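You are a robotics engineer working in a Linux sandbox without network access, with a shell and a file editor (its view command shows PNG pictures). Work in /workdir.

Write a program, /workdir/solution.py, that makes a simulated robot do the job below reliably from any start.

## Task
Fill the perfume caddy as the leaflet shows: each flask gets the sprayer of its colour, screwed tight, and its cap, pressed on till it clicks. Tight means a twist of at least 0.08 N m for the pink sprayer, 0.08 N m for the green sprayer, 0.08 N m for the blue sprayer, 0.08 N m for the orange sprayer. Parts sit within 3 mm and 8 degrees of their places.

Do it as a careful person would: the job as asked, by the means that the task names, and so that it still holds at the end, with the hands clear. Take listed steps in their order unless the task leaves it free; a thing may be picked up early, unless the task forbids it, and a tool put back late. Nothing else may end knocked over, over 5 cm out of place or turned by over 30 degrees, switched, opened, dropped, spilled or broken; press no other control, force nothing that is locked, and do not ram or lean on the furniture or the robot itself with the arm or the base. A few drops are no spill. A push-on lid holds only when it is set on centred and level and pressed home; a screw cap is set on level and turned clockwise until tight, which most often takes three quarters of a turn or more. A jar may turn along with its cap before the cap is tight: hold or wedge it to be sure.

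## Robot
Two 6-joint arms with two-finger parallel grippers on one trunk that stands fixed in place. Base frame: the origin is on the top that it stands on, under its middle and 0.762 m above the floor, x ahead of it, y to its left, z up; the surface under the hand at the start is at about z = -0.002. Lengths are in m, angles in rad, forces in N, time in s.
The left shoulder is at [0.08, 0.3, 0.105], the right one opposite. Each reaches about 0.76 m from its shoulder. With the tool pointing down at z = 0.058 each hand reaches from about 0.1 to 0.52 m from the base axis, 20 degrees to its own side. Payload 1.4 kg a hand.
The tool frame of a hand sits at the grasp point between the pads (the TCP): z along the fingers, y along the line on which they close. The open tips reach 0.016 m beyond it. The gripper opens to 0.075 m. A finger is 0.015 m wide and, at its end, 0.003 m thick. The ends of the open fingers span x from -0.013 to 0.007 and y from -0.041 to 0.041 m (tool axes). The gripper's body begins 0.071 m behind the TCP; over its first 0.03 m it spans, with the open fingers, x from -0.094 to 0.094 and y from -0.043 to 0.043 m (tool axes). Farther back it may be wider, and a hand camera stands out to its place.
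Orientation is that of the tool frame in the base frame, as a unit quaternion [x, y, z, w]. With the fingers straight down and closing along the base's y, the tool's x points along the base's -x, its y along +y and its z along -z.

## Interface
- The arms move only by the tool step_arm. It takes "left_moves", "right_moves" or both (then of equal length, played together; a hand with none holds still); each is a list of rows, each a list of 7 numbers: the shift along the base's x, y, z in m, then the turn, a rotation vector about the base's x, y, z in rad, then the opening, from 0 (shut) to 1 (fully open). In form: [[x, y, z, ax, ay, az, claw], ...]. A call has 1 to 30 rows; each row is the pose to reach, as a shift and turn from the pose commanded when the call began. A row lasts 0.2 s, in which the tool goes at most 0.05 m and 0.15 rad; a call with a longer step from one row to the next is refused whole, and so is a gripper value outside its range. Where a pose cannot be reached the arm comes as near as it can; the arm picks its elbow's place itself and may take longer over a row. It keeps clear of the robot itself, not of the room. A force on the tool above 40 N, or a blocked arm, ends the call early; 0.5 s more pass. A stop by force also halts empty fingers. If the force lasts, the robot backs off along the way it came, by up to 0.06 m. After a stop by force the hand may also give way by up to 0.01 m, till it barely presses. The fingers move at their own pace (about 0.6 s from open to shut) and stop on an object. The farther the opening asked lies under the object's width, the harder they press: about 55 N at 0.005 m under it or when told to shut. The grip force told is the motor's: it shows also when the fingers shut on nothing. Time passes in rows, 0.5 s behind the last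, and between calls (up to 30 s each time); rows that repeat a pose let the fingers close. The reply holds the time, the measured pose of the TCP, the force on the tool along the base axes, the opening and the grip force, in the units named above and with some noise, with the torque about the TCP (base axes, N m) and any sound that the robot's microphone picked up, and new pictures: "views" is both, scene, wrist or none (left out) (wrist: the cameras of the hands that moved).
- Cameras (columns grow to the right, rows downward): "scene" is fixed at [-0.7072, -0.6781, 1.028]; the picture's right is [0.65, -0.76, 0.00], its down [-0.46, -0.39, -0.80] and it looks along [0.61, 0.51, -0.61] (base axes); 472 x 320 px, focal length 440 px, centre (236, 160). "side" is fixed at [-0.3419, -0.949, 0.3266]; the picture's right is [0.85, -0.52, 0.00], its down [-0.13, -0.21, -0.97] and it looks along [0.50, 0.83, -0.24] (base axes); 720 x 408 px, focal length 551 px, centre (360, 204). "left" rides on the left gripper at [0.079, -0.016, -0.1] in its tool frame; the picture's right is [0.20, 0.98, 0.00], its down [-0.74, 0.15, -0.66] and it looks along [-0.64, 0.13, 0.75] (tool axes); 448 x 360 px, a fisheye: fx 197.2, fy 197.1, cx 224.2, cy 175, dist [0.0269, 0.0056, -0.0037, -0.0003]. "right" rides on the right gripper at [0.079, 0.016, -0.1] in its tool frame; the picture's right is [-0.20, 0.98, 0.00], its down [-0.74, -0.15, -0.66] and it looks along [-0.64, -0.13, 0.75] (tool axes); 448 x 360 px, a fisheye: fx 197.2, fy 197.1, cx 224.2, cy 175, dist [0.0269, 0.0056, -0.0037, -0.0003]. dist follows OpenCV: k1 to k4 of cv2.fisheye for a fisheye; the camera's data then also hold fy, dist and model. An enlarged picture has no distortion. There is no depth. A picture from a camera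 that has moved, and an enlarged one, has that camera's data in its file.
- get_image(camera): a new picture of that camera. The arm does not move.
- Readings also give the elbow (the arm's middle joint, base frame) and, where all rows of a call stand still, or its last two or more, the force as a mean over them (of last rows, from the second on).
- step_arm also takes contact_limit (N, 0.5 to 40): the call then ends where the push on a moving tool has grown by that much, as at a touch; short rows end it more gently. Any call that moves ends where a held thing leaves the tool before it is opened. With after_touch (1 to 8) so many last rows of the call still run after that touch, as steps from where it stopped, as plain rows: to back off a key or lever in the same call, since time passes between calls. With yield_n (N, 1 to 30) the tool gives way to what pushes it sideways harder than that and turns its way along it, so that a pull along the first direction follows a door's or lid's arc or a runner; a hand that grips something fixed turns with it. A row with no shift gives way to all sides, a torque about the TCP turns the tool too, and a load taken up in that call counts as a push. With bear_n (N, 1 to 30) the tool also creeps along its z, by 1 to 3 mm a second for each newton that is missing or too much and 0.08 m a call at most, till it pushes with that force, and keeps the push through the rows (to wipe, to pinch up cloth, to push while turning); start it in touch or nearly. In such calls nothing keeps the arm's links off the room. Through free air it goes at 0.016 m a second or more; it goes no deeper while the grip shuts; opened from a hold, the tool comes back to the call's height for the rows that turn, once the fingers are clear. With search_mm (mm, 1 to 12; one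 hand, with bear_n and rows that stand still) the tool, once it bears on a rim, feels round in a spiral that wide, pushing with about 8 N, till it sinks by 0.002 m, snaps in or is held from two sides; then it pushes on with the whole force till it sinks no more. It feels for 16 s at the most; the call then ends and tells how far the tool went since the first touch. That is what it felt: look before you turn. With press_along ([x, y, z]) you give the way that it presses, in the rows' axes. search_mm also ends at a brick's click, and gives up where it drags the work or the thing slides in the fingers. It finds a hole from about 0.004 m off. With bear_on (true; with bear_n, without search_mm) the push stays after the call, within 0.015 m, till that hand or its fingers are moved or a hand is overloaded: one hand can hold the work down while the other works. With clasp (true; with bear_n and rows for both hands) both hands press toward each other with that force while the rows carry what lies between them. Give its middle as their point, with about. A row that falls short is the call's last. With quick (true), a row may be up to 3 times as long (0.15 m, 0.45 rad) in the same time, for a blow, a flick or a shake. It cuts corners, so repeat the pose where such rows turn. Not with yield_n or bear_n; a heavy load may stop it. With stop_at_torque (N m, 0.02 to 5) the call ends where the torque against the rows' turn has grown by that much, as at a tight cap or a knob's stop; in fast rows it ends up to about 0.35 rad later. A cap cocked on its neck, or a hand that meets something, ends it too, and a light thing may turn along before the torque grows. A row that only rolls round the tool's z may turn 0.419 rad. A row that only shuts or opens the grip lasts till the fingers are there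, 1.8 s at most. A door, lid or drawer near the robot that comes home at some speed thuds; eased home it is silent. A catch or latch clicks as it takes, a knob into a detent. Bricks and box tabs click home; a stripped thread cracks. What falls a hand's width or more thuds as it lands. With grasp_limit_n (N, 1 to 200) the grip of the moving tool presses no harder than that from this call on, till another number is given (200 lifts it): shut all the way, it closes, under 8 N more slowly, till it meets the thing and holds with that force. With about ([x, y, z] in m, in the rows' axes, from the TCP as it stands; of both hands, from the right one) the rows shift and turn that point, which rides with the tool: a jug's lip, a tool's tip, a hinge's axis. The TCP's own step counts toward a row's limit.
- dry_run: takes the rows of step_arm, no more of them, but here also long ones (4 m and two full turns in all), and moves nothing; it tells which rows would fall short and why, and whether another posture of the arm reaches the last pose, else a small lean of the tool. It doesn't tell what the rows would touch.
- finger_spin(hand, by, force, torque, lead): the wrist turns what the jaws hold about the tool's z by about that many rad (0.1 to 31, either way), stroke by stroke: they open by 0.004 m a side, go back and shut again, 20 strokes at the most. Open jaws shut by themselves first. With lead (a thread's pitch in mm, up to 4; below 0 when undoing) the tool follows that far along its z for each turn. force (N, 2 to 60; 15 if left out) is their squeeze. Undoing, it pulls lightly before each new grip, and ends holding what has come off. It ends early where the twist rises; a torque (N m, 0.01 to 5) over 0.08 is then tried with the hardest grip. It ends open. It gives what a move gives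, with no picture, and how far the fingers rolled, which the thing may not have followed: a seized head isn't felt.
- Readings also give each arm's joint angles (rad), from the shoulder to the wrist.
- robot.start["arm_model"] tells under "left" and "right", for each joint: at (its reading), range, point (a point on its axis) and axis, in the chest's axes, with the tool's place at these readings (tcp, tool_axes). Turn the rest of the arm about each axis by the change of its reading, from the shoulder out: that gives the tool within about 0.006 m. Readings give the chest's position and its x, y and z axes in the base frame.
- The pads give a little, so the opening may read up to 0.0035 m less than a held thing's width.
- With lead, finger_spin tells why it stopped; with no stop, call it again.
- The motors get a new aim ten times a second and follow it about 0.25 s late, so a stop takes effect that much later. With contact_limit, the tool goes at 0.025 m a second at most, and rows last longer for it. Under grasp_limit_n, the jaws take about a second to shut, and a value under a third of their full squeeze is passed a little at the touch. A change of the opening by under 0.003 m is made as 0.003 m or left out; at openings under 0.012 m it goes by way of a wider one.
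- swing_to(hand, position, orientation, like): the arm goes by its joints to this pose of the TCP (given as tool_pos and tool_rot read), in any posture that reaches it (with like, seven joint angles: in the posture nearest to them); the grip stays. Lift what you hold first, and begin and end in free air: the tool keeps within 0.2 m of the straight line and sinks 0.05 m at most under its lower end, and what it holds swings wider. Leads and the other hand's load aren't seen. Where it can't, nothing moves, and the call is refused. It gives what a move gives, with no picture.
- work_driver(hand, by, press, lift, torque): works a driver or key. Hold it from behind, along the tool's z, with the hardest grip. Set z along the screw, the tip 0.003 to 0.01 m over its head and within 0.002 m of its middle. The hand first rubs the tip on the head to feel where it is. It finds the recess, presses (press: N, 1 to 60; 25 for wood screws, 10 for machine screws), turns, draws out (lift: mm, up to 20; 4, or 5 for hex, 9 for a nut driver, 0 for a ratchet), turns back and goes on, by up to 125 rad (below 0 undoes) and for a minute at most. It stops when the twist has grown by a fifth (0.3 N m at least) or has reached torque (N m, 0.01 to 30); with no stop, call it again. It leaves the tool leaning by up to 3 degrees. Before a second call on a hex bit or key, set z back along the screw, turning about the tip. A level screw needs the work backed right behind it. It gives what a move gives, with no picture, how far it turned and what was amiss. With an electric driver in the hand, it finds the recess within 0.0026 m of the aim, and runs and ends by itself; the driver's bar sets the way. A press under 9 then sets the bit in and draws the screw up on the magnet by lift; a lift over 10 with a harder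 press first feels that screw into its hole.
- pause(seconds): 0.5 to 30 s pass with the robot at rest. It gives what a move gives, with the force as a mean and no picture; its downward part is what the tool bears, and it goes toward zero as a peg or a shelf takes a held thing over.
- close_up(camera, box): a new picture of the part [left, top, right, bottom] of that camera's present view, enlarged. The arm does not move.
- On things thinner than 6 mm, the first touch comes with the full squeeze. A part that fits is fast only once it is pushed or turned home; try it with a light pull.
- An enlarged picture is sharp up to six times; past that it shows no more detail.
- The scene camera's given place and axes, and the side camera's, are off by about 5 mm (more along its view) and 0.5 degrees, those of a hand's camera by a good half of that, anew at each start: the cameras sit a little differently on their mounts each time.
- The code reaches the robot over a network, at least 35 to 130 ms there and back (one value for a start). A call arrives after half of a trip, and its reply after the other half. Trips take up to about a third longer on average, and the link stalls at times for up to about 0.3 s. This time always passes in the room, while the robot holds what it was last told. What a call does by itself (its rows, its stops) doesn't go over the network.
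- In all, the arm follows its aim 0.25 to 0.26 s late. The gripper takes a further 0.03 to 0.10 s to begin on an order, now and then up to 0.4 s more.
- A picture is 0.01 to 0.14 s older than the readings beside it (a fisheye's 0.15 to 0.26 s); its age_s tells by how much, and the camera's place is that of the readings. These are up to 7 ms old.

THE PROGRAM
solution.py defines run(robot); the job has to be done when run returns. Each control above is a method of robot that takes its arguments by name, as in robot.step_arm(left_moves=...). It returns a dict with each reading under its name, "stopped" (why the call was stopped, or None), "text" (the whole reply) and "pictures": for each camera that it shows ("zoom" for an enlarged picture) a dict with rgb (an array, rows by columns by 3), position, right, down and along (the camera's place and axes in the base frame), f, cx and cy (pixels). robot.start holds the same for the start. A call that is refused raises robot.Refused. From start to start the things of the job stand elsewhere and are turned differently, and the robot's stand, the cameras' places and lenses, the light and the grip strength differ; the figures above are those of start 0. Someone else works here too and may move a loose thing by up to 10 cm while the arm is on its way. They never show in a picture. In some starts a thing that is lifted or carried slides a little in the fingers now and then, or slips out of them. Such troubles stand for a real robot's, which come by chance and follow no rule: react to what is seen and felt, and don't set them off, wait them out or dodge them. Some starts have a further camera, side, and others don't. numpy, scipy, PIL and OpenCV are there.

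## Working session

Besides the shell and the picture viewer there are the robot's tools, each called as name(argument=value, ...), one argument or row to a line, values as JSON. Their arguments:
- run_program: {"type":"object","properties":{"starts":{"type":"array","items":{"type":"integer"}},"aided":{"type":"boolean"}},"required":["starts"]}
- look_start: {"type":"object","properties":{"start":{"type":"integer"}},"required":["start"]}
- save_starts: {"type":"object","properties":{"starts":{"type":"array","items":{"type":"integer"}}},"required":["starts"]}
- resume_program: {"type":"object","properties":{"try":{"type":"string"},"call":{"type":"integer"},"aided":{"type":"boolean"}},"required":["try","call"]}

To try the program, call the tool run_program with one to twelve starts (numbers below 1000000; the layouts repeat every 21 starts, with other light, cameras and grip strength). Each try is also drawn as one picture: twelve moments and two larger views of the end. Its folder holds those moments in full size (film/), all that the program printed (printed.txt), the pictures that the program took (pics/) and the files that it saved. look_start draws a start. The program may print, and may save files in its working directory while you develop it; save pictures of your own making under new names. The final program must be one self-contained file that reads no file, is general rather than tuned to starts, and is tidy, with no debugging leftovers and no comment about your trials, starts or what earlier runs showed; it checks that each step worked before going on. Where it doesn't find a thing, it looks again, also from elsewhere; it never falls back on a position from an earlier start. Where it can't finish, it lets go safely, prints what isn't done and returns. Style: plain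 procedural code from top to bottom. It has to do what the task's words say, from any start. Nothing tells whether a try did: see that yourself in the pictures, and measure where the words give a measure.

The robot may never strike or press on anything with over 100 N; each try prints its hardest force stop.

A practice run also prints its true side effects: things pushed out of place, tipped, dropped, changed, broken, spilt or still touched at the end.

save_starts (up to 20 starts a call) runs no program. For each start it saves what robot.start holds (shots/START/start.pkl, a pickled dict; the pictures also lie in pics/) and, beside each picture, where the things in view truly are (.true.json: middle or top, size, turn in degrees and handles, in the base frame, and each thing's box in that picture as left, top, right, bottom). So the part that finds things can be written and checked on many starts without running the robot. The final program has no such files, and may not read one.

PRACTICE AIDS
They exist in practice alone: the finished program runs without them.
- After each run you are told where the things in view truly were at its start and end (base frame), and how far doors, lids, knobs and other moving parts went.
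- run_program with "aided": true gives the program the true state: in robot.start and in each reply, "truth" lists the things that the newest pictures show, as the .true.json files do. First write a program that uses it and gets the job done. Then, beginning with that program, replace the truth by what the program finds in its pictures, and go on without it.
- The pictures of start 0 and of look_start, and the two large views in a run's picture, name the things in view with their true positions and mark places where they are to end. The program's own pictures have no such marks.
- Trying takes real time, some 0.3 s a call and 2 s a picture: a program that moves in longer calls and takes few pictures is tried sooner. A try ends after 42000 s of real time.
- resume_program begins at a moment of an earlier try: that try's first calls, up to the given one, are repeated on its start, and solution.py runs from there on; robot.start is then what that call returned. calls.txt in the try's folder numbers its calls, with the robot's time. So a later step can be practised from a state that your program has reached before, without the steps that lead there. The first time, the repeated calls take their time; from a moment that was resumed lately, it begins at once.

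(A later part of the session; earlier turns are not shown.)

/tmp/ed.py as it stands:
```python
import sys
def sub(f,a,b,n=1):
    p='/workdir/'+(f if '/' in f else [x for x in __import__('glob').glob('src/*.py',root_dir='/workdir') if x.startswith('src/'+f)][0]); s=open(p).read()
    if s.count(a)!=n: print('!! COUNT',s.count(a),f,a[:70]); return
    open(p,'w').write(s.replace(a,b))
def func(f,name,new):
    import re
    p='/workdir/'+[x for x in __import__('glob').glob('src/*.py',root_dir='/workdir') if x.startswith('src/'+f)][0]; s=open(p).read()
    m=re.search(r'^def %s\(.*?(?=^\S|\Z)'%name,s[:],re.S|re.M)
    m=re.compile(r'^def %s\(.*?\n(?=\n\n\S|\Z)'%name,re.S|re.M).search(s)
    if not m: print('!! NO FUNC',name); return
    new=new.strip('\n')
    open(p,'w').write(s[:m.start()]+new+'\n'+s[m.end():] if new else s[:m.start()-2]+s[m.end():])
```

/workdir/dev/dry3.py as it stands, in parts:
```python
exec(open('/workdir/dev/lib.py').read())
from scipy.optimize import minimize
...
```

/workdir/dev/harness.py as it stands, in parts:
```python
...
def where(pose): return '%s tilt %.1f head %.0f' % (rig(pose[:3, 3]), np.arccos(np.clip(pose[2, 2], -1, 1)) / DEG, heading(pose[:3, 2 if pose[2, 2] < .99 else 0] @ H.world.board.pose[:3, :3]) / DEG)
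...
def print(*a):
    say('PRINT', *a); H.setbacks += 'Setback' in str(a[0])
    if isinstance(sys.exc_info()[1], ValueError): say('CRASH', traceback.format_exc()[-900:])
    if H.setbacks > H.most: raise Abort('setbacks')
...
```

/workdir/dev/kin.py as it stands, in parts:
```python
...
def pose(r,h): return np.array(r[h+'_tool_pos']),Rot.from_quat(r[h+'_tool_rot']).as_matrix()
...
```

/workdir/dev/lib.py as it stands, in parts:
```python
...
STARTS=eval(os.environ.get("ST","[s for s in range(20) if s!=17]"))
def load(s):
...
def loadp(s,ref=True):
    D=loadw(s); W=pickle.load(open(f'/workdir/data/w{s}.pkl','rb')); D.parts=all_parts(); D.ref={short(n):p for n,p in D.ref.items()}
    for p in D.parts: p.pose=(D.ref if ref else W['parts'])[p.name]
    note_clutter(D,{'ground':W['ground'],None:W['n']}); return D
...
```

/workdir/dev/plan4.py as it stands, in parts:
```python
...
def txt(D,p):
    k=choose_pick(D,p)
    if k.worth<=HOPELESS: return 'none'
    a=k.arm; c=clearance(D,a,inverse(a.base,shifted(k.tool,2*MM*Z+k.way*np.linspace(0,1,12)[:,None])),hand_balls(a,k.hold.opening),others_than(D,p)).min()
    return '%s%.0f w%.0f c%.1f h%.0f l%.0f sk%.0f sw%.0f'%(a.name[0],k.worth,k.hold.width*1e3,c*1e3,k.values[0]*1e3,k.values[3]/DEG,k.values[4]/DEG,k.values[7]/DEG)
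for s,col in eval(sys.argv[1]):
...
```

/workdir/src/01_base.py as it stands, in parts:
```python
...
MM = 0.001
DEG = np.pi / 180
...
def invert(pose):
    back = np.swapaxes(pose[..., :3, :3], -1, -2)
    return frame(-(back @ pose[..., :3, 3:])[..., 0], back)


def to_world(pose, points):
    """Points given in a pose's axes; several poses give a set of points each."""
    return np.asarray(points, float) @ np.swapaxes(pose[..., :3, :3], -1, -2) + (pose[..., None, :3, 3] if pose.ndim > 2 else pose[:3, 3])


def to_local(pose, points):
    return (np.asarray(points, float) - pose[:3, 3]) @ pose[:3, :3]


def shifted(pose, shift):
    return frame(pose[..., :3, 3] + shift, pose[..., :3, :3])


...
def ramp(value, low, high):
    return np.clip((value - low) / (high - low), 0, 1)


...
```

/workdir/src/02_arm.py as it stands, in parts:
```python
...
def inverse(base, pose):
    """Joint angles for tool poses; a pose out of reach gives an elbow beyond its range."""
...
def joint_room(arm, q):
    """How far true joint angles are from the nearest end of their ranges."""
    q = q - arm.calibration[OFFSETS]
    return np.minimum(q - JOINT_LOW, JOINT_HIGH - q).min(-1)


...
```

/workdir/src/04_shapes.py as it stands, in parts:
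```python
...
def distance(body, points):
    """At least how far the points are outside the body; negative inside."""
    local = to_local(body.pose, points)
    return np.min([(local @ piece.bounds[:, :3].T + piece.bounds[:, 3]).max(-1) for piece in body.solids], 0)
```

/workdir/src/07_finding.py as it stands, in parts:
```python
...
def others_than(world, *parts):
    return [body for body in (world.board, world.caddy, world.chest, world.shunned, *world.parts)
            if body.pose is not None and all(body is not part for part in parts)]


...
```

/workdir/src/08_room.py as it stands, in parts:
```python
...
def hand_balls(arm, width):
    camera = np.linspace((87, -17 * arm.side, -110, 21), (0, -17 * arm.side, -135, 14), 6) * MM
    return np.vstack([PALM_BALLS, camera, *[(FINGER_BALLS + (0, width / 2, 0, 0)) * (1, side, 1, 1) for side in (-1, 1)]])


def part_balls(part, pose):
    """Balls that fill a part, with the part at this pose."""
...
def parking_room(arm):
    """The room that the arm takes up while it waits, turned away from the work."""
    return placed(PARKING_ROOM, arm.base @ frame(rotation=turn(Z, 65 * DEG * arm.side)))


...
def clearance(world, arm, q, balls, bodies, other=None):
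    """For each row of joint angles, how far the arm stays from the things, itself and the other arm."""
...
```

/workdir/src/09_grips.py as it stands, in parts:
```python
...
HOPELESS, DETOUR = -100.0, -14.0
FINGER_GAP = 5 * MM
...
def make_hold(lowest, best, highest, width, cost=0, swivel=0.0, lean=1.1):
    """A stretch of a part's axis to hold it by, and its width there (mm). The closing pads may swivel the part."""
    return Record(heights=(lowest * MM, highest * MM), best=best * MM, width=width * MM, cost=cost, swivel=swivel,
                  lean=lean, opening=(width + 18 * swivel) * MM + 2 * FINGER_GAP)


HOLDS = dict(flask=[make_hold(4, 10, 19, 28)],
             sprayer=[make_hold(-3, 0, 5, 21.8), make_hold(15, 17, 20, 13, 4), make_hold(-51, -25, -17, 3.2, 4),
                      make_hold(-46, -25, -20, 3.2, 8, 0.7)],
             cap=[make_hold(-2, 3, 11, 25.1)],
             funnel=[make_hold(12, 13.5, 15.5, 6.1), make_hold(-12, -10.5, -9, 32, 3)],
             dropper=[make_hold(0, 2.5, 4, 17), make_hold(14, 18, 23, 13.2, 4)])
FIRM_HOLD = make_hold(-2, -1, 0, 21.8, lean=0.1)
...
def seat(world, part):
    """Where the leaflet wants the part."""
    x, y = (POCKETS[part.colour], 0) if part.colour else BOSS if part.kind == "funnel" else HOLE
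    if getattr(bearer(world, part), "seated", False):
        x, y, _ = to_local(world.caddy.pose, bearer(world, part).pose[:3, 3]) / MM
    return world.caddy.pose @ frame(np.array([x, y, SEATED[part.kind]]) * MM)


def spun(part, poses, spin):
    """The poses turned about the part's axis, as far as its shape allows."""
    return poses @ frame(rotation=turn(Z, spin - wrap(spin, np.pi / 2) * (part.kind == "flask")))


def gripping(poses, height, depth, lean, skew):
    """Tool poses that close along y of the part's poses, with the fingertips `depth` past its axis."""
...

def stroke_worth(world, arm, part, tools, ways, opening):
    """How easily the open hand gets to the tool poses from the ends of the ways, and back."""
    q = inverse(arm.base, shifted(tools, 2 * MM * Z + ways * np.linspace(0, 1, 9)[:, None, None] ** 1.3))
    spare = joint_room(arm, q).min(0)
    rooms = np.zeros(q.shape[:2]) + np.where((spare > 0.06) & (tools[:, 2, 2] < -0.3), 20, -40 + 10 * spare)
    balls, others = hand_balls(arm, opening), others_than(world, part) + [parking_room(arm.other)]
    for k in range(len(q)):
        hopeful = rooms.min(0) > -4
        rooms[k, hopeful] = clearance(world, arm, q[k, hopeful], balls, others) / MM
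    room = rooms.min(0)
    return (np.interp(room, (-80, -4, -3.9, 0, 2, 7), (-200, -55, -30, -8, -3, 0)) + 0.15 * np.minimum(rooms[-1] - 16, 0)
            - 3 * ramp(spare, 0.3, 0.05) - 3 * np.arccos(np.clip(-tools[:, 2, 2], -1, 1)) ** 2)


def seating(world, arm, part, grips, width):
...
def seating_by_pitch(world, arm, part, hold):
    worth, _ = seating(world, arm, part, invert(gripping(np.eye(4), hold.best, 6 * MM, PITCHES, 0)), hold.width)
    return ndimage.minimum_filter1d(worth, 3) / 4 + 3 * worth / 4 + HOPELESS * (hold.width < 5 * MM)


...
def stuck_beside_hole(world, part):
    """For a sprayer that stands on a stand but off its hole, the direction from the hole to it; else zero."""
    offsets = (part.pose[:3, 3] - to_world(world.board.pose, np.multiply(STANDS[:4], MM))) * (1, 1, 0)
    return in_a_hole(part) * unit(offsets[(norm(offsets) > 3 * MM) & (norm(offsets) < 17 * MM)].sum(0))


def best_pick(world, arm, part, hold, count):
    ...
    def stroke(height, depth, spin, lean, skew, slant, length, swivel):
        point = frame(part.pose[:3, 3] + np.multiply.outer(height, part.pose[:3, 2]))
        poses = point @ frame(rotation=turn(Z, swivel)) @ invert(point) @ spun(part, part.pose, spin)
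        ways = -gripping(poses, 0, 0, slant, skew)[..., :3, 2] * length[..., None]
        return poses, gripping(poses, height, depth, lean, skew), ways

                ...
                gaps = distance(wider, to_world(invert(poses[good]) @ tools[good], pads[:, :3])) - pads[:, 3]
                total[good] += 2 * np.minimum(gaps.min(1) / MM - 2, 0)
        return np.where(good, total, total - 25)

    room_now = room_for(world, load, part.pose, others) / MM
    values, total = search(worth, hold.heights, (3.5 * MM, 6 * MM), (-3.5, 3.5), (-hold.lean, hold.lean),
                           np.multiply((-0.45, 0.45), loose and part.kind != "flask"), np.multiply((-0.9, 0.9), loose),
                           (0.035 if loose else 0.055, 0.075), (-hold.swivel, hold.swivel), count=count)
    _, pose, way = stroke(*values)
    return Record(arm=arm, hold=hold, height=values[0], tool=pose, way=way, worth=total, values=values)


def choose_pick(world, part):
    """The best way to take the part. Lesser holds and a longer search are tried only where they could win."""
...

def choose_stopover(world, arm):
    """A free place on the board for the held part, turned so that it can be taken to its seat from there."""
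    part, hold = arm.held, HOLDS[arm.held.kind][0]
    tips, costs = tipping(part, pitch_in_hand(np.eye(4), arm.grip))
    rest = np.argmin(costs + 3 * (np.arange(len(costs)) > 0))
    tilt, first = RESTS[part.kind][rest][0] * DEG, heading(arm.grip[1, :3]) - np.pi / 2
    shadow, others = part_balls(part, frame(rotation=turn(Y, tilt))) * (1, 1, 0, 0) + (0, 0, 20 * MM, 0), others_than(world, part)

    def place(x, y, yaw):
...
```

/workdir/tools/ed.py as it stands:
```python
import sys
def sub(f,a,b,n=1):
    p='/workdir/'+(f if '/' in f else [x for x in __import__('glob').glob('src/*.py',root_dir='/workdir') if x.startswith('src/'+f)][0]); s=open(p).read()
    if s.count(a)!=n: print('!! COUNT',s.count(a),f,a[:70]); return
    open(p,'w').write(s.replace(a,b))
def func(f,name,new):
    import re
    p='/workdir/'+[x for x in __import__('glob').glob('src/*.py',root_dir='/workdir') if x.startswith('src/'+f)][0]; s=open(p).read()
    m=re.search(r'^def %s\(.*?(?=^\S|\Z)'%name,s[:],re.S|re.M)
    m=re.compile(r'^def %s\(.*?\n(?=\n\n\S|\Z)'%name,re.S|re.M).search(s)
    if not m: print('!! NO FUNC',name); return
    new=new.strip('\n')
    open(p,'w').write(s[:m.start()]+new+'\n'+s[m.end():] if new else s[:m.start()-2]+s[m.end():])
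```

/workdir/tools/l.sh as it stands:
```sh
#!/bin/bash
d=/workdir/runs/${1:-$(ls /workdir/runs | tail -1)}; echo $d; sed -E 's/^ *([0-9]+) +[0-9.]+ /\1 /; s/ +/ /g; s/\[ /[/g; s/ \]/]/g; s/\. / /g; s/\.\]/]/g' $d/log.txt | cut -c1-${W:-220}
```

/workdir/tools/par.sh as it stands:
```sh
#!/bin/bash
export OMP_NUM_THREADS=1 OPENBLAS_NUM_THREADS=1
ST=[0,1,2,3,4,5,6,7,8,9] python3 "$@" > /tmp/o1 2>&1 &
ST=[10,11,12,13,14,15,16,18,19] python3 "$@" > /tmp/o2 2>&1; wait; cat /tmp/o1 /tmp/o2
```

```bash
cd /workdir && python3 - <<'E'
exec(open('/workdir/tools/ed.py').read())
func('09','stroke_worth','''
def stroke_worth(world, arm, part, tools, ways, opening):
    """How easily the open hand gets to the tool poses from the ends of the ways, shuts there and comes back."""
    q = inverse(arm.base, shifted(tools, 2 * MM * Z + ways * np.r_[np.linspace(0, 1, 9) ** 1.3, 0][:, None, None]))
    spare = joint_room(arm, q).min(0)
    rooms = np.zeros(q.shape[:2]) + np.where((spare > 0.06) & (tools[:, 2, 2] < -0.3), 20, -40 + 10 * spare)
    others = others_than(world, part) + [parking_room(arm.other)]
    for k, width in enumerate([opening] * 9 + [max(opening - 2 * FINGER_GAP, 0)]):
        hopeful = rooms.min(0) > -4
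        rooms[k, hopeful] = clearance(world, arm, q[k, hopeful], hand_balls(arm, width), others) / MM
    room = rooms.min(0)
    return (np.interp(room, (-80, -4, -3.9, 0, 2, 7), (-200, -55, -30, -8, -3, 0)) + 0.15 * np.minimum(rooms[8] - 16, 0)
            - 3 * ramp(spare, 0.3, 0.05) - 3 * np.arccos(np.clip(-tools[:, 2, 2], -1, 1)) ** 2)
''')
sub('09','''HOLDS = dict(flask=[make_hold(4, 10, 19, 28)],''','''HOLDS = dict(flask=[make_hold(4, 10, 19, 28), make_hold(-28, -8, 4, 28, 4)],''')
sub('09','''cap=[make_hold(-2, 3, 11, 25.1)],''','''cap=[make_hold(-2, 3, 11, 25.1), make_hold(-10, -5, -2, 25.1, 4)],''')
sub('09','''make_hold(14, 18, 23, 13.2, 4)])''','''make_hold(14, 18, 23, 13.2, 4), make_hold(-24, -14, -12, 7.2, 6),
                      make_hold(-22, -16, -14, 7.2, 10, 0.7)])''')
sub('09','HOPELESS * (hold.width < 5 * MM)','HOPELESS * (hold.best < -12 * MM)')
sub('09','''return Record(arm=arm, hold=hold,''','''return Record(part=part, arm=arm, hold=hold,''')
sub('09','''    _, pose, way = stroke(*values)
''','''    held, pose, way = stroke(*values)
''')
sub('09','tool=pose, way=way,','tool=pose, held=held, way=way,')
sub('09','''def choose_stopover(''','''def grazed(world, pick):
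    """The loose parts that the hand or its load would all but touch."""
    balls = np.vstack([hand_balls(pick.arm, pick.hold.opening), part_balls(pick.part, invert(pick.tool) @ pick.held)])
    middles = to_world(shifted(pick.tool, pick.way * np.linspace(0, 1, 12)[:, None]), balls[:, :3])
    return [other for other in world.parts if other is not pick.part and other.pose is not None and not other.seated
            and (distance(other, middles) - balls[:, 3]).min() < 3 * MM]


def choose_stopover(''')
E
cat > dev/plan5.py <<'E'
exec(open('/workdir/dev/lib.py').read())
def near(D,pick):
    balls = np.vstack([hand_balls(pick.arm, pick.hold.opening), part_balls(pick.part, invert(pick.tool) @ pick.held)]); n=len(hand_balls(pick.arm,0))
    m = to_world(shifted(pick.tool, pick.way * np.linspace(0, 1, 12)[:, None]), balls[:, :3])
    o=[]
    for p in D.parts:
        if p is not pick.part and not p.seated:
            d=(distance(p,m)-balls[:,3])*1e3
            if d.min()<6: o.append('%s h%.1f l%.1f'%(p.name,d[:,:n].min(),d[:,n:].min()))
    return o
for s in STARTS:
    D=loadp(s); o=[]; t=time.time(); D.arms[0].other,D.arms[1].other=D.arms[::-1]
    for p in D.parts:
        k=choose_pick(D,p); a=k.arm; g=near(D,k)
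        if g or k.worth<-20: o.append(p.name+' %s%.0f w%.0f '%(a.name[0],k.worth,k.hold.width*1e3)+str(g or ''))
        p.pose=seat(D,p); p.seated=True
    print(s,'%.0fs'%(time.time()-t),' | '.join(o).replace('sprayer','s'),flush=True)
E
time tools/par.sh dev/plan5.py
```

```text
0 48s blue s l-25 w3  | orange s r-20 w13 
1 48s orange s l-49 w3 ['dropper h4.9 l13.4']
2 28s 
3 43s orange s r-24 w3 
4 44s pink s l-22 w22  | orange s r-22 w3 
5 57s blue s r-33 w3 ['funnel h28.9 l5.6']
Traceback (most recent call last):
  File "/workdir/dev/plan5.py", line 14, in <module>
    k=choose_pick(D,p); a=k.arm; g=near(D,k)
                          ^^^^^
AttributeError: 'types.SimpleNamespace' object has no attribute 'arm'
10 47s pink s l-20 w3  | blue s r-33 w3 
11 41s orange s r-25 w3 
12 49s pink s l-26 w3 
13 48s pink s l-10 w22 ['green s h4.5 l112.8'] | blue s l-20 w22  | orange s r-29 w13 
14 54s orange s r-25 w3 
15 54s orange flask r-15 w28 ['blue s h6.0 l-2.0'] | pink s r-12 w13 ['pink cap h60.4 l2.3'] | orange s r-22 w3 
16 49s 
18 38s pink s l-20 w22  | blue s r-42 w3  | orange s r-23 w3 
19 62s blue s r-54 w3 ['funnel h3.8 l43.5'] | orange s r-23 w3 
real	7m29.874s
user	12m4.052s
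sys	0m9.070s
```

```bash
cd /workdir && cat >> dev/lib.py <<'E'
def und(run,call=None):
    f=sorted(glob.glob(f'/workdir/runs/{run}/c[0-9]*.pkl'))[0] if call is None else f'/workdir/runs/{run}/c{call:04d}.pkl'
    u=pickle.Unpickler(open(f,'rb')); u.persistent_load=lambda _:None; return u.load()
def ktxt(D,k):
    if k.worth<=HOPELESS: return 'none'
    a=k.arm; c=clearance(D,a,inverse(a.base,shifted(k.tool,2*MM*Z+k.way*np.linspace(0,1,12)[:,None])),hand_balls(a,k.hold.opening),others_than(D,k.part)).min()
    return '%s%.0f w%.0f c%.1f h%.0f l%.0f sk%.0f sw%.0f'%(a.name[0],k.worth,k.hold.width*1e3,c*1e3,k.values[0]*1e3,k.values[3]/DEG,k.values[4]/DEG,k.values[7]/DEG)
E
cat > /tmp/t.py <<'E'
exec(open('/workdir/dev/lib.py').read())
for D in (loadp(6),und('028_start6')):
  D.arms[0].other,D.arms[1].other=D.arms[::-1]
  for p in D.parts[:8]:
    if p.kind=='sprayer':
        k=choose_pick(D,p); print(p.name,(to_local(D.board.pose,p.pose[:3,3])*1e3).round(1),p.pose[2,2].round(3),stuck_beside_hole(D,p),ktxt(D,k),flush=True)
    p.pose=seat(D,p); p.seated=True
E
python3 /tmp/t.py & ST=[7,8,9] python3 dev/plan5.py; wait; tools/l.sh 028_start6 | grep -E "CHECKP|pick|inspect .*sprayer" | sed -n 9,22p | cut -c1-170
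```

```text
pink sprayer [-462.5   -3.4  -17. ] -0.004 [0. 0. 0.] l-15 w22 c8.2 h-2 l1 sk-0 sw0
green sprayer [-302.6  -67.8  -17.5] -0.015 [0. 0. 0.] r-8 w22 c6.5 h3 l-39 sk0 sw0
blue sprayer [-109.9  112.5   30.9] 1.0 [ 0.97 -0.26  0.  ] none
orange sprayer [-69.4  72.6 -17.5] -0.003 [0. 0. 0.] l-19 w22 c2.0 h1 l-24 sk2 sw0
pink sprayer [-462.4   -3.4  -16.8] -0.005 [0. 0. 0.] l-15 w22 c7.0 h2 l-2 sk-0 sw0
green sprayer [-302.6  -67.9  -17.2] -0.019 [0. 0. 0.] r-8 w22 c5.2 h-1 l-41 sk0 sw0
blue sprayer [-110.1  112.9   31.1] 1.0 [ 0.97 -0.22  0.  ] none
orange sprayer [-69.6  72.7 -17.6] -0.008 [0. 0. 0.] l-20 w22 c2.1 h5 l-33 sk-2 sw0
7 95s orange s l-26 w3 
8 57s orange s l-29 w3 ['dropper h62.6 l0.9']
9 36s pink s l-15 w22 ['green cap h11.0 l0.4']
313 CHECKPOINT pink sprayer
322 inspect pink sprayer True 0.53 [-462.5 -3.4 -17.3] tilt 90.5 head -81 mid [-464.9 12.4 -17.2] TRUE@322 [-464.8 15.4 -17.5] tilt 90 yaw -81.0
322 pick left worth -6 w22 h-1 d5 lean -39 skew 0 slant 18 pitch 52 swivel 0
365 inspect pink sprayer True 0.47 [-117.6 -0.8 50.7] tilt 0.3 head 102 mid [-117.7 -0.9 34.7] TRUE@365 [-118 0.6 34.5] tilt 0 yaw 100.0
381 CHECKPOINT pink sprayer
408 inspect pink sprayer True 0.52 [-117.2 -0.2 50] tilt 0.3 head 92 mid [-117.2 -0.3 34] TRUE@408 [-117 0.6 33.5] tilt 0 yaw -2.0
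505 inspect pink sprayer True 0.52 [-116.9 -0.1 44.4] tilt 0.7 head 92 mid [-116.8 -0.3 28.4] TRUE@505 [-117 0.6 28.5] tilt 0 yaw -83.0
505 CHECKPOINT green sprayer
516 inspect green sprayer True 0.59 [-302.9 -67.6 -17.3] tilt 90.1 head 24 mid [-317.5 -74.1 -17.2] TRUE@516 [-317 -72.6 -17.5] tilt 90 yaw 24.0
516 pick right worth -6 w22 h-1 d5 lean -40 skew -1 slant 6 pitch 50 swivel 0
565 inspect green sprayer True 0.48 [-57.5 -1.2 50.5] tilt 0.2 head 90 mid [-57.5 -1.2 34.5] TRUE@565 [-58 -0.2 34.5] tilt 0 yaw 74.0
631 inspect green sprayer True 0.52 [-56.7 -0.4 44.4] tilt 0.3 head 91 mid [-56.6 -0.4 28.4] TRUE@631 [-57 0.8 28.5] tilt 0 yaw -109.0
631 CHECKPOINT blue sprayer
641 inspect blue sprayer True 0.56 [-110.2 112.7 31.4] tilt 1.3 head 92 mid [-110.4 112.5 15.4] TRUE@641 [-109.4 113.5 15.5] tilt 0 yaw 175.0
```

```bash
cd /workdir && cat > /tmp/t.py <<'E'
exec(open('/workdir/dev/lib.py').read())
D=und('028_start6',631); p=D.parts[6]
print(to_local(D.board.pose,D.chest.pose[:3,3])*1e3)
for a in D.arms:
  for lean in (-.3,-.2,-.1,0,.1,.2,.3):
    sp=np.arange(0,360,15)*DEG
    T=gripping(spun(p,p.pose,sp),-MM,6*MM,lean+0*sp,0*sp)
    print(a.name,lean,stroke_worth(D,a,p,T,.055*Z,.032).round().astype(int))
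    if lean==0:
      for h in (0,.02,.04,.055):
        q=inverse(a.base,shifted(T,h*Z)); print('   h',h,(clearance(D,a,q,hand_balls(a,.032),others_than(D,p))*1e3).round().astype(int))
E
python3 /tmp/t.py; cat dev/e9.py
```

```text
[-174.7   192.16   -0.94]
left -0.3 [-162 -163 -165 -166 -168 -169 -170 -171 -172 -172 -172 -171 -170 -169 -168 -167 -165 -164 -163 -135  -72  -79  -79  -74]
left -0.2 [-163 -164 -165 -166 -167 -168 -169 -170 -170 -170 -170 -169 -169 -168 -167 -166 -165 -164 -163 -163 -162 -162 -162 -162]
left -0.1 [-164 -165 -165 -166 -167 -167 -168 -168 -168 -168 -168 -169 -168 -167 -167 -166 -165 -165 -164 -164 -164 -163 -163 -164]
left 0 [-165 -165 -166 -166 -166 -167 -139 -145 -151 -157 -152 -146 -141 -166 -166 -166 -166 -166 -165 -165 -165 -165 -165 -165]
   h 0 [-50 -50 -50 -26 -19 -10 -50 -50 -50 -50 -50 -50 -50 -32 -21  -7 -50 -50 -50 -50 -50 -50 -50 -50]
   h 0.02 [-50 -50 -50 -50 -21 -11 -50 -50 -50 -50 -50 -50 -50 -22 -11 -50 -50 -50 -50 -50 -50 -50 -50 -50]
   h 0.04 [-50 -50 -50 -50 -50 -50 -50 -50 -50 -50 -50 -50 -50 -12 -50 -50 -50 -50 -50 -50 -50 -50 -50 -50]
   h 0.055 [-50 -50 -50 -50 -50 -50 -50 -50 -50 -50 -50 -50 -50 -50 -50 -50 -50 -50 -50 -50 -50 -50 -50 -50]
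left 0.1 [-166 -166 -166 -166 -166 -137 -138 -144 -150 -157 -152 -146 -140 -135 -166 -166 -166 -166 -166 -167 -167 -166 -166 -166]
left 0.2 [-167 -167 -167 -166 -166  -94 -138 -144 -150 -157 -152 -146 -140  -23 -139 -166 -167 -167 -168 -168 -168 -168 -168 -168]
left 0.3 [-169 -168 -167 -167 -138 -108 -138 -144 -151 -157 -152 -146 -139  -65 -136 -166 -167 -168 -169 -169 -170 -170 -169 -169]
right -0.3 [ -61  -72  -78  -78  -71  -58 -136 -138 -142 -171 -172 -173 -174 -174 -175 -175 -174 -174 -173 -171 -170 -140 -137 -134]
right -0.2 [-136 -136 -135 -136 -136 -137 -139 -141 -142 -170 -171 -172 -146 -150 -174 -173 -173 -172 -172 -171 -170 -141 -139 -138]
right -0.1 [-167 -167 -166 -167 -167 -167 -168 -168 -169 -141 -140 -140 -143 -149 -155 -154 -148 -143 -141 -141 -142 -169 -168 -167]
right 0 [-168 -168 -168 -168 -168 -168 -169 -169 -169 -140 -138 -137 -143 -149 -155 -154 -148 -142 -138 -139 -141 -169 -169 -168]
   h 0 [-50 -50 -50 -50 -50 -50 -50   2   2  -7 -21 -32 -50 -50 -50 -50 -50 -50  -6 -16 -25 -32 -37 -50]
   h 0.02 [-50 -50 -50 -50 -50 -50 -50 -50  11   3 -11 -22 -50 -50 -50 -50 -50 -50   4 -12 -20 -50 -50 -50]
   h 0.04 [-50 -50 -50 -50 -50 -50 -50 -50 -50 -50  -1 -12 -50 -50 -50 -50 -50 -50  13  -8 -50 -50 -50 -50]
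   h 0.055 [-50 -50 -50 -50 -50 -50 -50 -50 -50 -50 -50  -5 -50 -50 -50 -50 -50 -50 -50 -50 -50 -50 -50 -50]
right 0.1 [-169 -169 -169 -169 -169 -169 -169 -169 -169 -139 -136 -136 -142 -148 -155 -154 -148 -142 -136 -137 -140 -169 -169 -169]
right 0.2 [-171 -171 -171 -171 -171 -171 -170 -170 -169 -138 -134 -136 -142 -148 -155 -154 -148 -141 -135 -136 -140 -170 -170 -170]
right 0.3 [-172 -172 -172 -172 -172 -172 -171 -171 -170 -137   -5 -136 -142 -148 -155 -154 -147 -141 -135 -135 -140 -170 -171 -172]
def run(robot):
    robot=Spy(robot); w=restore(robot,'019_start6',601); p=w.parts[6]
    def tr(tag):
        robot.get_image(camera=arm.name); _print(tag,rig(tool(arm)[:3,3]).round(),'F',arm.force.round(),'M',round(arm.torque[2]*100),'w %.0f'%(arm.width*1e3),true(p.name)[9:],true('orange sprayer')[9:30])
    def withdraw_(a): raise Abort()
    global withdraw,SQUEEZE
    withdraw=withdraw_; SQUEEZE=200; HOLDS['sprayer']=[(-2,0,2,21.8,0)]
    locate(w,p)
    try: take(w,p)
    except Abort: pass
    arm=[a for a in w.arms if a.held][0]; tr(arm.name); grip=arm.grip; base=p.pose; arm.held=None
    hole=to_world(w.board.pose,np.r_[-112,105,0]*MM); d=-unit((hole-base[:3,3])*(1,1,0)); a0=0
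    #A=np.arange(-.8,.81,.1); _print(clearance(w,arm,inverse(arm.base,base@frame(rotation=turn(Z,A))@invert(grip)),hand_balls(arm,.03),others_than(w,p))*1e3)
    for k in range(24):
        a1=-.08+.4*(-1)**k; here=shifted(base,d*min(k*.5,6)*MM)
        qs=inverse(arm.base,here@frame(rotation=turn(Z,np.linspace(a0,a1,8)))@invert(grip)); a0=a1
        s=follow(arm,[pressing(arm,q,3*d+4*Z,here[:3,3]) for q in qs],.7)
        if k%2==1: tr(k)
        if (tool(arm)@grip)[2,3]>base[2,3]+.009: tr('free'); return
        set_opening(arm,.032); straight(arm,forward(arm.base,qs[-1])); home_in(arm,forward(arm.base,qs[-1])); send(arm,[arm.command]*2,0)
    set_opening(arm,.032); tr('end')
```

```bash
cd /workdir && tools/l.sh 028_start6 | awk '$1>=641 && $1<=800' | grep -v " look \|path\|home_in" | cut -c1-150 | head -42; for r in 024 025 026 027; do echo $r; grep -h pick runs/${r}_start6/log.txt | head -2; tail -12 runs/${r}_start6/printed.txt | cut -c1-130; done
```

```text
641 inspect blue sprayer True 0.56 [-110.2 112.7 31.4] tilt 1.3 head 92 mid [-110.4 112.5 15.4] TRUE@641 [-109.4 113.5 15.5] tilt 0 yaw 175.0
641 pick left worth -3 w22 h3 d5 lean -30 skew 0 slant 0 pitch -31 swivel 0
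649 refine take blue sprayer 0.51 [-0.2 0.3 -0][0 -0 -0]
650 straight l [-114.9 112.4 66.7] miss [0.5 2.6 -2.3][-0.2 -0.2 -1] F [1.9 -1.1 1.4] w 32.1
651 straight l [-114.9 112.2 46.1] miss [0.6 2.8 -2.9][-0.3 -0.3 -1.1] F [4.8 -3.7 1.3] w 32.1
656 !! step_arm stopped in row 3 (left hand): the held thing left the tool; the commanded pose is now the measured one stopped in row 3 (left hand): t
658 straight l [-115 113.1 118.1] miss [-0.2 -2.6 2.7][-0.8 -0.6 -0.8] F [-5.2 5.3 -2.7] w 31.4
658 SETBACK in work_loose : the blue sprayer is stuck
658 PRINT Setback: the blue sprayer is stuck.
658 CHECKPOINT blue sprayer
676 NOTE check_rig [1.4 2.3 0][0 -0 0.2] [1.3 2.2 0][0 -0 0.4] TRUE@676 [-2 1 -10.5] tilt 0 yaw -89.0
685 inspect blue sprayer False 0.17 [-113.7 114 41.7] tilt 17.4 head -162 mid [-109.2 115.5 26.4] TRUE@685 [-111.4 114.6 15.5] tilt 1 yaw 175.0
712 inspect blue sprayer True 0.50 [-112.3 114.6 31.6] tilt 1.6 head 84 mid [-112.3 114.2 15.6] TRUE@712 [-111.4 114.6 15.5] tilt 1 yaw 175.0
712 pick left worth -4 w22 h4 d5 lean -37 skew 0 slant 0 pitch -38 swivel 0
720 refine take blue sprayer 0.53 [-0.1 0 -0][0 -0 0]
721 straight l [-112.6 109.1 64.8] miss [-0.3 -4.3 -0][0.2 -0.7 -0.5] F [3.5 -4.8 1.8] w 31.4
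722 straight l [-112.5 109.1 45.8] miss [-0.9 -4 2.3][0.2 -0.8 -0.5] F [2 -2.1 1.5] w 31.4
773 MOVED pink flask since 772 [-116.9 4.6 12.5] tilt 0 -> TRUE@773 [-114.9 6.6 12.5] tilt 0 yaw -91.0
773 MOVED pink sprayer since 772 [-116.9 4.6 28.5] tilt 0 -> TRUE@773 [-114.9 6.6 28.5] tilt 0 yaw -81.0
773 MOVED pink cap since 772 [-391.2 -13.6 -14.5] tilt 0 -> TRUE@773 [-389.2 -11.6 -14.5] tilt 0 yaw 36.0
773 MOVED green cap since 772 [-454 146.3 -14.5] tilt 0 -> TRUE@773 [-452 148.3 -14.5] tilt 0 yaw 176.0
779 MOVED perfume caddy since 772 [0.1 4 -10.5] tilt 0 -> TRUE@779 [2.1 6 -10.5] tilt 0 yaw -90.0
780 MOVED green flask since 779 [-54.9 5.8 12.5] tilt 0 -> TRUE@780 [-54.9 8.8 12.5] tilt 0 yaw 177.0
780 MOVED pink cap since 779 [-389.2 -10.6 -14.5] tilt 0 -> TRUE@780 [-389.1 -7.6 -14.5] tilt 0 yaw 36.0
780 MOVED green sprayer since 779 [-54.9 5.8 28.5] tilt 0 -> TRUE@780 [-54.9 8.8 28.5] tilt 0 yaw -110.0
780 MOVED green cap since 779 [-451 148.3 -14.5] tilt 0 -> TRUE@780 [-449.9 152.3 -14.5] tilt 0 yaw 176.0
780 !! step_arm stopped in row 8 (left hand): the held thing left the tool; the commanded pose is now the measured one stopped in row 8 (left hand): t
782 straight l [-112.9 109.1 112.6] miss [1.2 0.9 -2.2][-0.1 -0.2 0.2] F [-1.9 3.3 -2.3] w 32.0
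782 SETBACK in work_loose : the blue sprayer is stuck
782 PRINT Setback: the blue sprayer is stuck.
782 CHECKPOINT blue sprayer
024
 609  805.1  pick right worth -3 w22 h2 d4 lean -30 skew 0 slant 0 pitch -32
3 [-111.  109.   45.] F [6. 1. 0.] M -2 w 21 [-109.7  112.3   14.5] tilt 2 yaw 157.0 [-84.1  77.  -17.5] t
4 [-109.  110.   47.] F [4. 1. 2.] M 6 w 20 [-109.7  111.3   14.5] tilt 2 yaw -147.0 [-84.1  77.  -17.5] t
5 [-111.  109.   45.] F [7. 1. 2.] M -10 w 21 [-109.7  111.3   14.5] tilt 2 yaw 157.0 [-84.1  77.  -17.5] t
6 [-110.  109.   47.] F [-3. -2.  0.] M 1 w 20 [-109.7  111.3   14.5] tilt 2 yaw -148.0 [-84.1  77.  -17.5] t
7 [-111.  108.   43.] F [7. 0. 1.] M -6 w 21 [-109.7  110.3   14.5] tilt 2 yaw 160.0 [-84.1  77.  -17.5] t
8 [-107.  110.   46.] F [-6. -3. -2.] M -3 w 20 [-110.7  110.3   14.5] tilt 1 yaw -148.0 [-85.1  76.  -17.5] t
9 [-113.  108.   43.] F [8. 0. 1.] M -5 w 21 [-110.7  109.3   14.5] tilt 2 yaw 159.0 [-84.1  76.  -17.5] t
10 [-109.  108.   47.] F [-2. -2. -1.] M -3 w 20 [-110.7  109.3   14.5] tilt 2 yaw -149.0 [-85.1  76.  -17.5] t
11 [-113.  107.   42.] F [ 8.  2. -0.] M -6 w 21 [-110.7  108.3   14.5] tilt 2 yaw 160.0 [-84.1  75.  -17.5] t
12 [-107.  108.   46.] F [-3. -2. -0.] M -5 w 20 [-110.7  108.3   14.5] tilt 3 yaw -150.0 [-84.1  75.  -17.5] t
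13 [-112.  105.   45.] F [6. 0. 2.] M -12 w 21 [-110.7  108.3   14.5] tilt 3 yaw 157.0 [-84.1  75.  -17.5] t
end [-108.  106.   47.] F [-3. -1.  1.] M 1 w 32 [-110.7  107.3   14.5] tilt 0 yaw 156.0 [-84.1  75.  -17.5] t
025
 610  806.1  pick right worth -3 w22 h2 d6 lean -27 skew 0 slant 0 pitch -28
right [-107.  112.   44.] F [0. 0. 1.] M -20 w 20 [-109.7  113.3   15.5] tilt 2 yaw 175.0 [-84.1  78.  -17.5] t
1 [-110.  107.   34.] F [12.  0.  6.] M 2 w 21 [-108.7  111.3   14.5] tilt 1 yaw 164.0 [-84.1  77.  -17.5] t
3 [-109.  104.   34.] F [11. -1.  7.] M 6 w 21 [-106.7  107.3   14.5] tilt 1 yaw 164.0 [-81.1  73.  -17.5] t
5 [-112.  105.   34.] F [12.  0.  5.] M -4 w 20 [-104.8  105.2   14.5] tilt 2 yaw 175.0 [-79.2  70.9 -17.5] t
free [-120.  122.   79.] F [-0. -0. -3.] M -1 w 0 [-100.8  106.2   15.5] tilt 3 yaw 175.0 [-75.2  68.9 -17.5] t
026
 610  806.0  pick right worth -3 w22 h2 d6 lean -27 skew 0 slant 0 pitch -28
7 [-114.  108.   46.] F [ 8.  1. -1.] M 21 w 20 [-110.7  110.3   14.5] tilt 2 yaw 156.0 [-85.1  76.  -17.5] t
11 [-114.  108.   45.] F [ 9.  1. -1.] M 17 w 20 [-110.7  110.3   14.5] tilt 1 yaw 156.0 [-85.1  76.  -17.5] t
15 [-115.  107.   45.] F [ 7. -0. -2.] M 22 w 20 [-111.7  109.3   14.5] tilt 2 yaw 156.0 [-86.1  75.  -17.5] t
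19 [-113.  103.   44.] F [ 6.  0. -4.] M 21 w 20 [-111.7  106.3   14.5] tilt 1 yaw 156.0 [-86.1  73.  -17.5] t
23 [-115.  103.   46.] F [ 1. -3. -3.] M 23 w 20 [-111.8  105.3   14.5] tilt 2 yaw 156.0 [-85.2  71.  -17.5] t
27 [-114.  100.   44.] F [ 7.  1. -2.] M 19 w 20 [-111.8  103.3   14.5] tilt 1 yaw 156.0 [-84.2  70.  -17.5] t
31 [-112.   97.   42.] F [ 8.  2. -3.] M 25 w 20 [-111.8  101.3   14.5] tilt 1 yaw 156.0 [-84.2  69.  -17.5] t
35 [-116.  100.   45.] F [ 7. -1. -2.] M 28 w 20 [-112.8  101.3   14.5] tilt 1 yaw 156.0 [-85.2  68.  -17.5] t
39 [-117.   99.   45.] F [8. 0. 0.] M 19 w 20 [-112.8  100.3   14.5] tilt 1 yaw 156.0 [-85.2  67.  -17.5] t
43 [-116.   98.   45.] F [ 7.  1. -2.] M 21 w 20 [-111.8   99.3   14.5] tilt 1 yaw 156.0 [-84.2  66.  -17.5] t
47 [-117.   98.   46.] F [10.  3. -1.] M 29 w 20 [-112.8   99.3   14.5] tilt 1 yaw 156.0 [-85.2  65.  -17.5] t
end [-109.   98.   42.] F [-4. -2. -1.] M 6 w 32 [-112.8   99.3   14.5] tilt 0 yaw 156.0 [-85.2  65.  -17.5] t
027
 609  805.0  pick right worth -3 w22 h2 d6 lean -29 skew 0 slant 0 pitch -29
right [-106.  113.   40.] F [0. 1. 0.] M -22 w 21 [-109.7  113.3   15.5] tilt 2 yaw 175.0 [-84.1  78.  -17.5] t
1 [-107.  117.   43.] F [ 2.  2. -2.] M 18 w 20 [-108.7  114.3   14.5] tilt 1 yaw 156.0 [-84.1  78.  -17.5] t
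3 [-107.  120.   45.] F [ 4.  4. -4.] M 17 w 20 [-107.6  115.3   14.5] tilt 1 yaw 156.0 [-83.1  79.  -17.5] t
5 [-106.  120.   42.] F [ 2.  2. -4.] M 15 w 20 [-106.6  116.3   14.5] tilt 1 yaw 156.0 [-83.1  79.  -17.5] t
7 [-106.  121.   43.] F [-0.  1. -4.] M 11 w 20 [-106.6  117.3   14.5] tilt 1 yaw 156.0 [-83.1  80.  -17.5] t
9 [-106.  122.   44.] F [ 2.  2. -1.] M 14 w 20 [-106.6  118.3   14.5] tilt 1 yaw 156.0 [-83.1  80.  -17.5] t
11 [-104.  123.   42.] F [ 0. -0. -1.] M 11 w 20 [-105.6  119.3   14.5] tilt 1 yaw 156.0 [-82.   81.  -17.5] t
13 [-105.  123.   43.] F [-3. -0. -5.] M 11 w 20 [-105.6  119.3   14.5] tilt 1 yaw 156.0 [-83.   81.  -17.5] t
15 [-104.  123.   43.] F [ 2.  1. -2.] M 22 w 20 [-105.6  120.3   14.5] tilt 2 yaw 156.0 [-82.   81.  -17.5] t
17 [-103.  123.   43.] F [-3. -2. -3.] M 18 w 20 [-103.6  120.2   15.5] tilt 2 yaw 154.0 [-80.   81.  -17.5] t
free [-105.  142.   57.] F [-5. -2. -2.] M -5 w 20 [-120.3  143.4   34.5] tilt 13 yaw -124.0 [-80.   81.  -17.5] t
```

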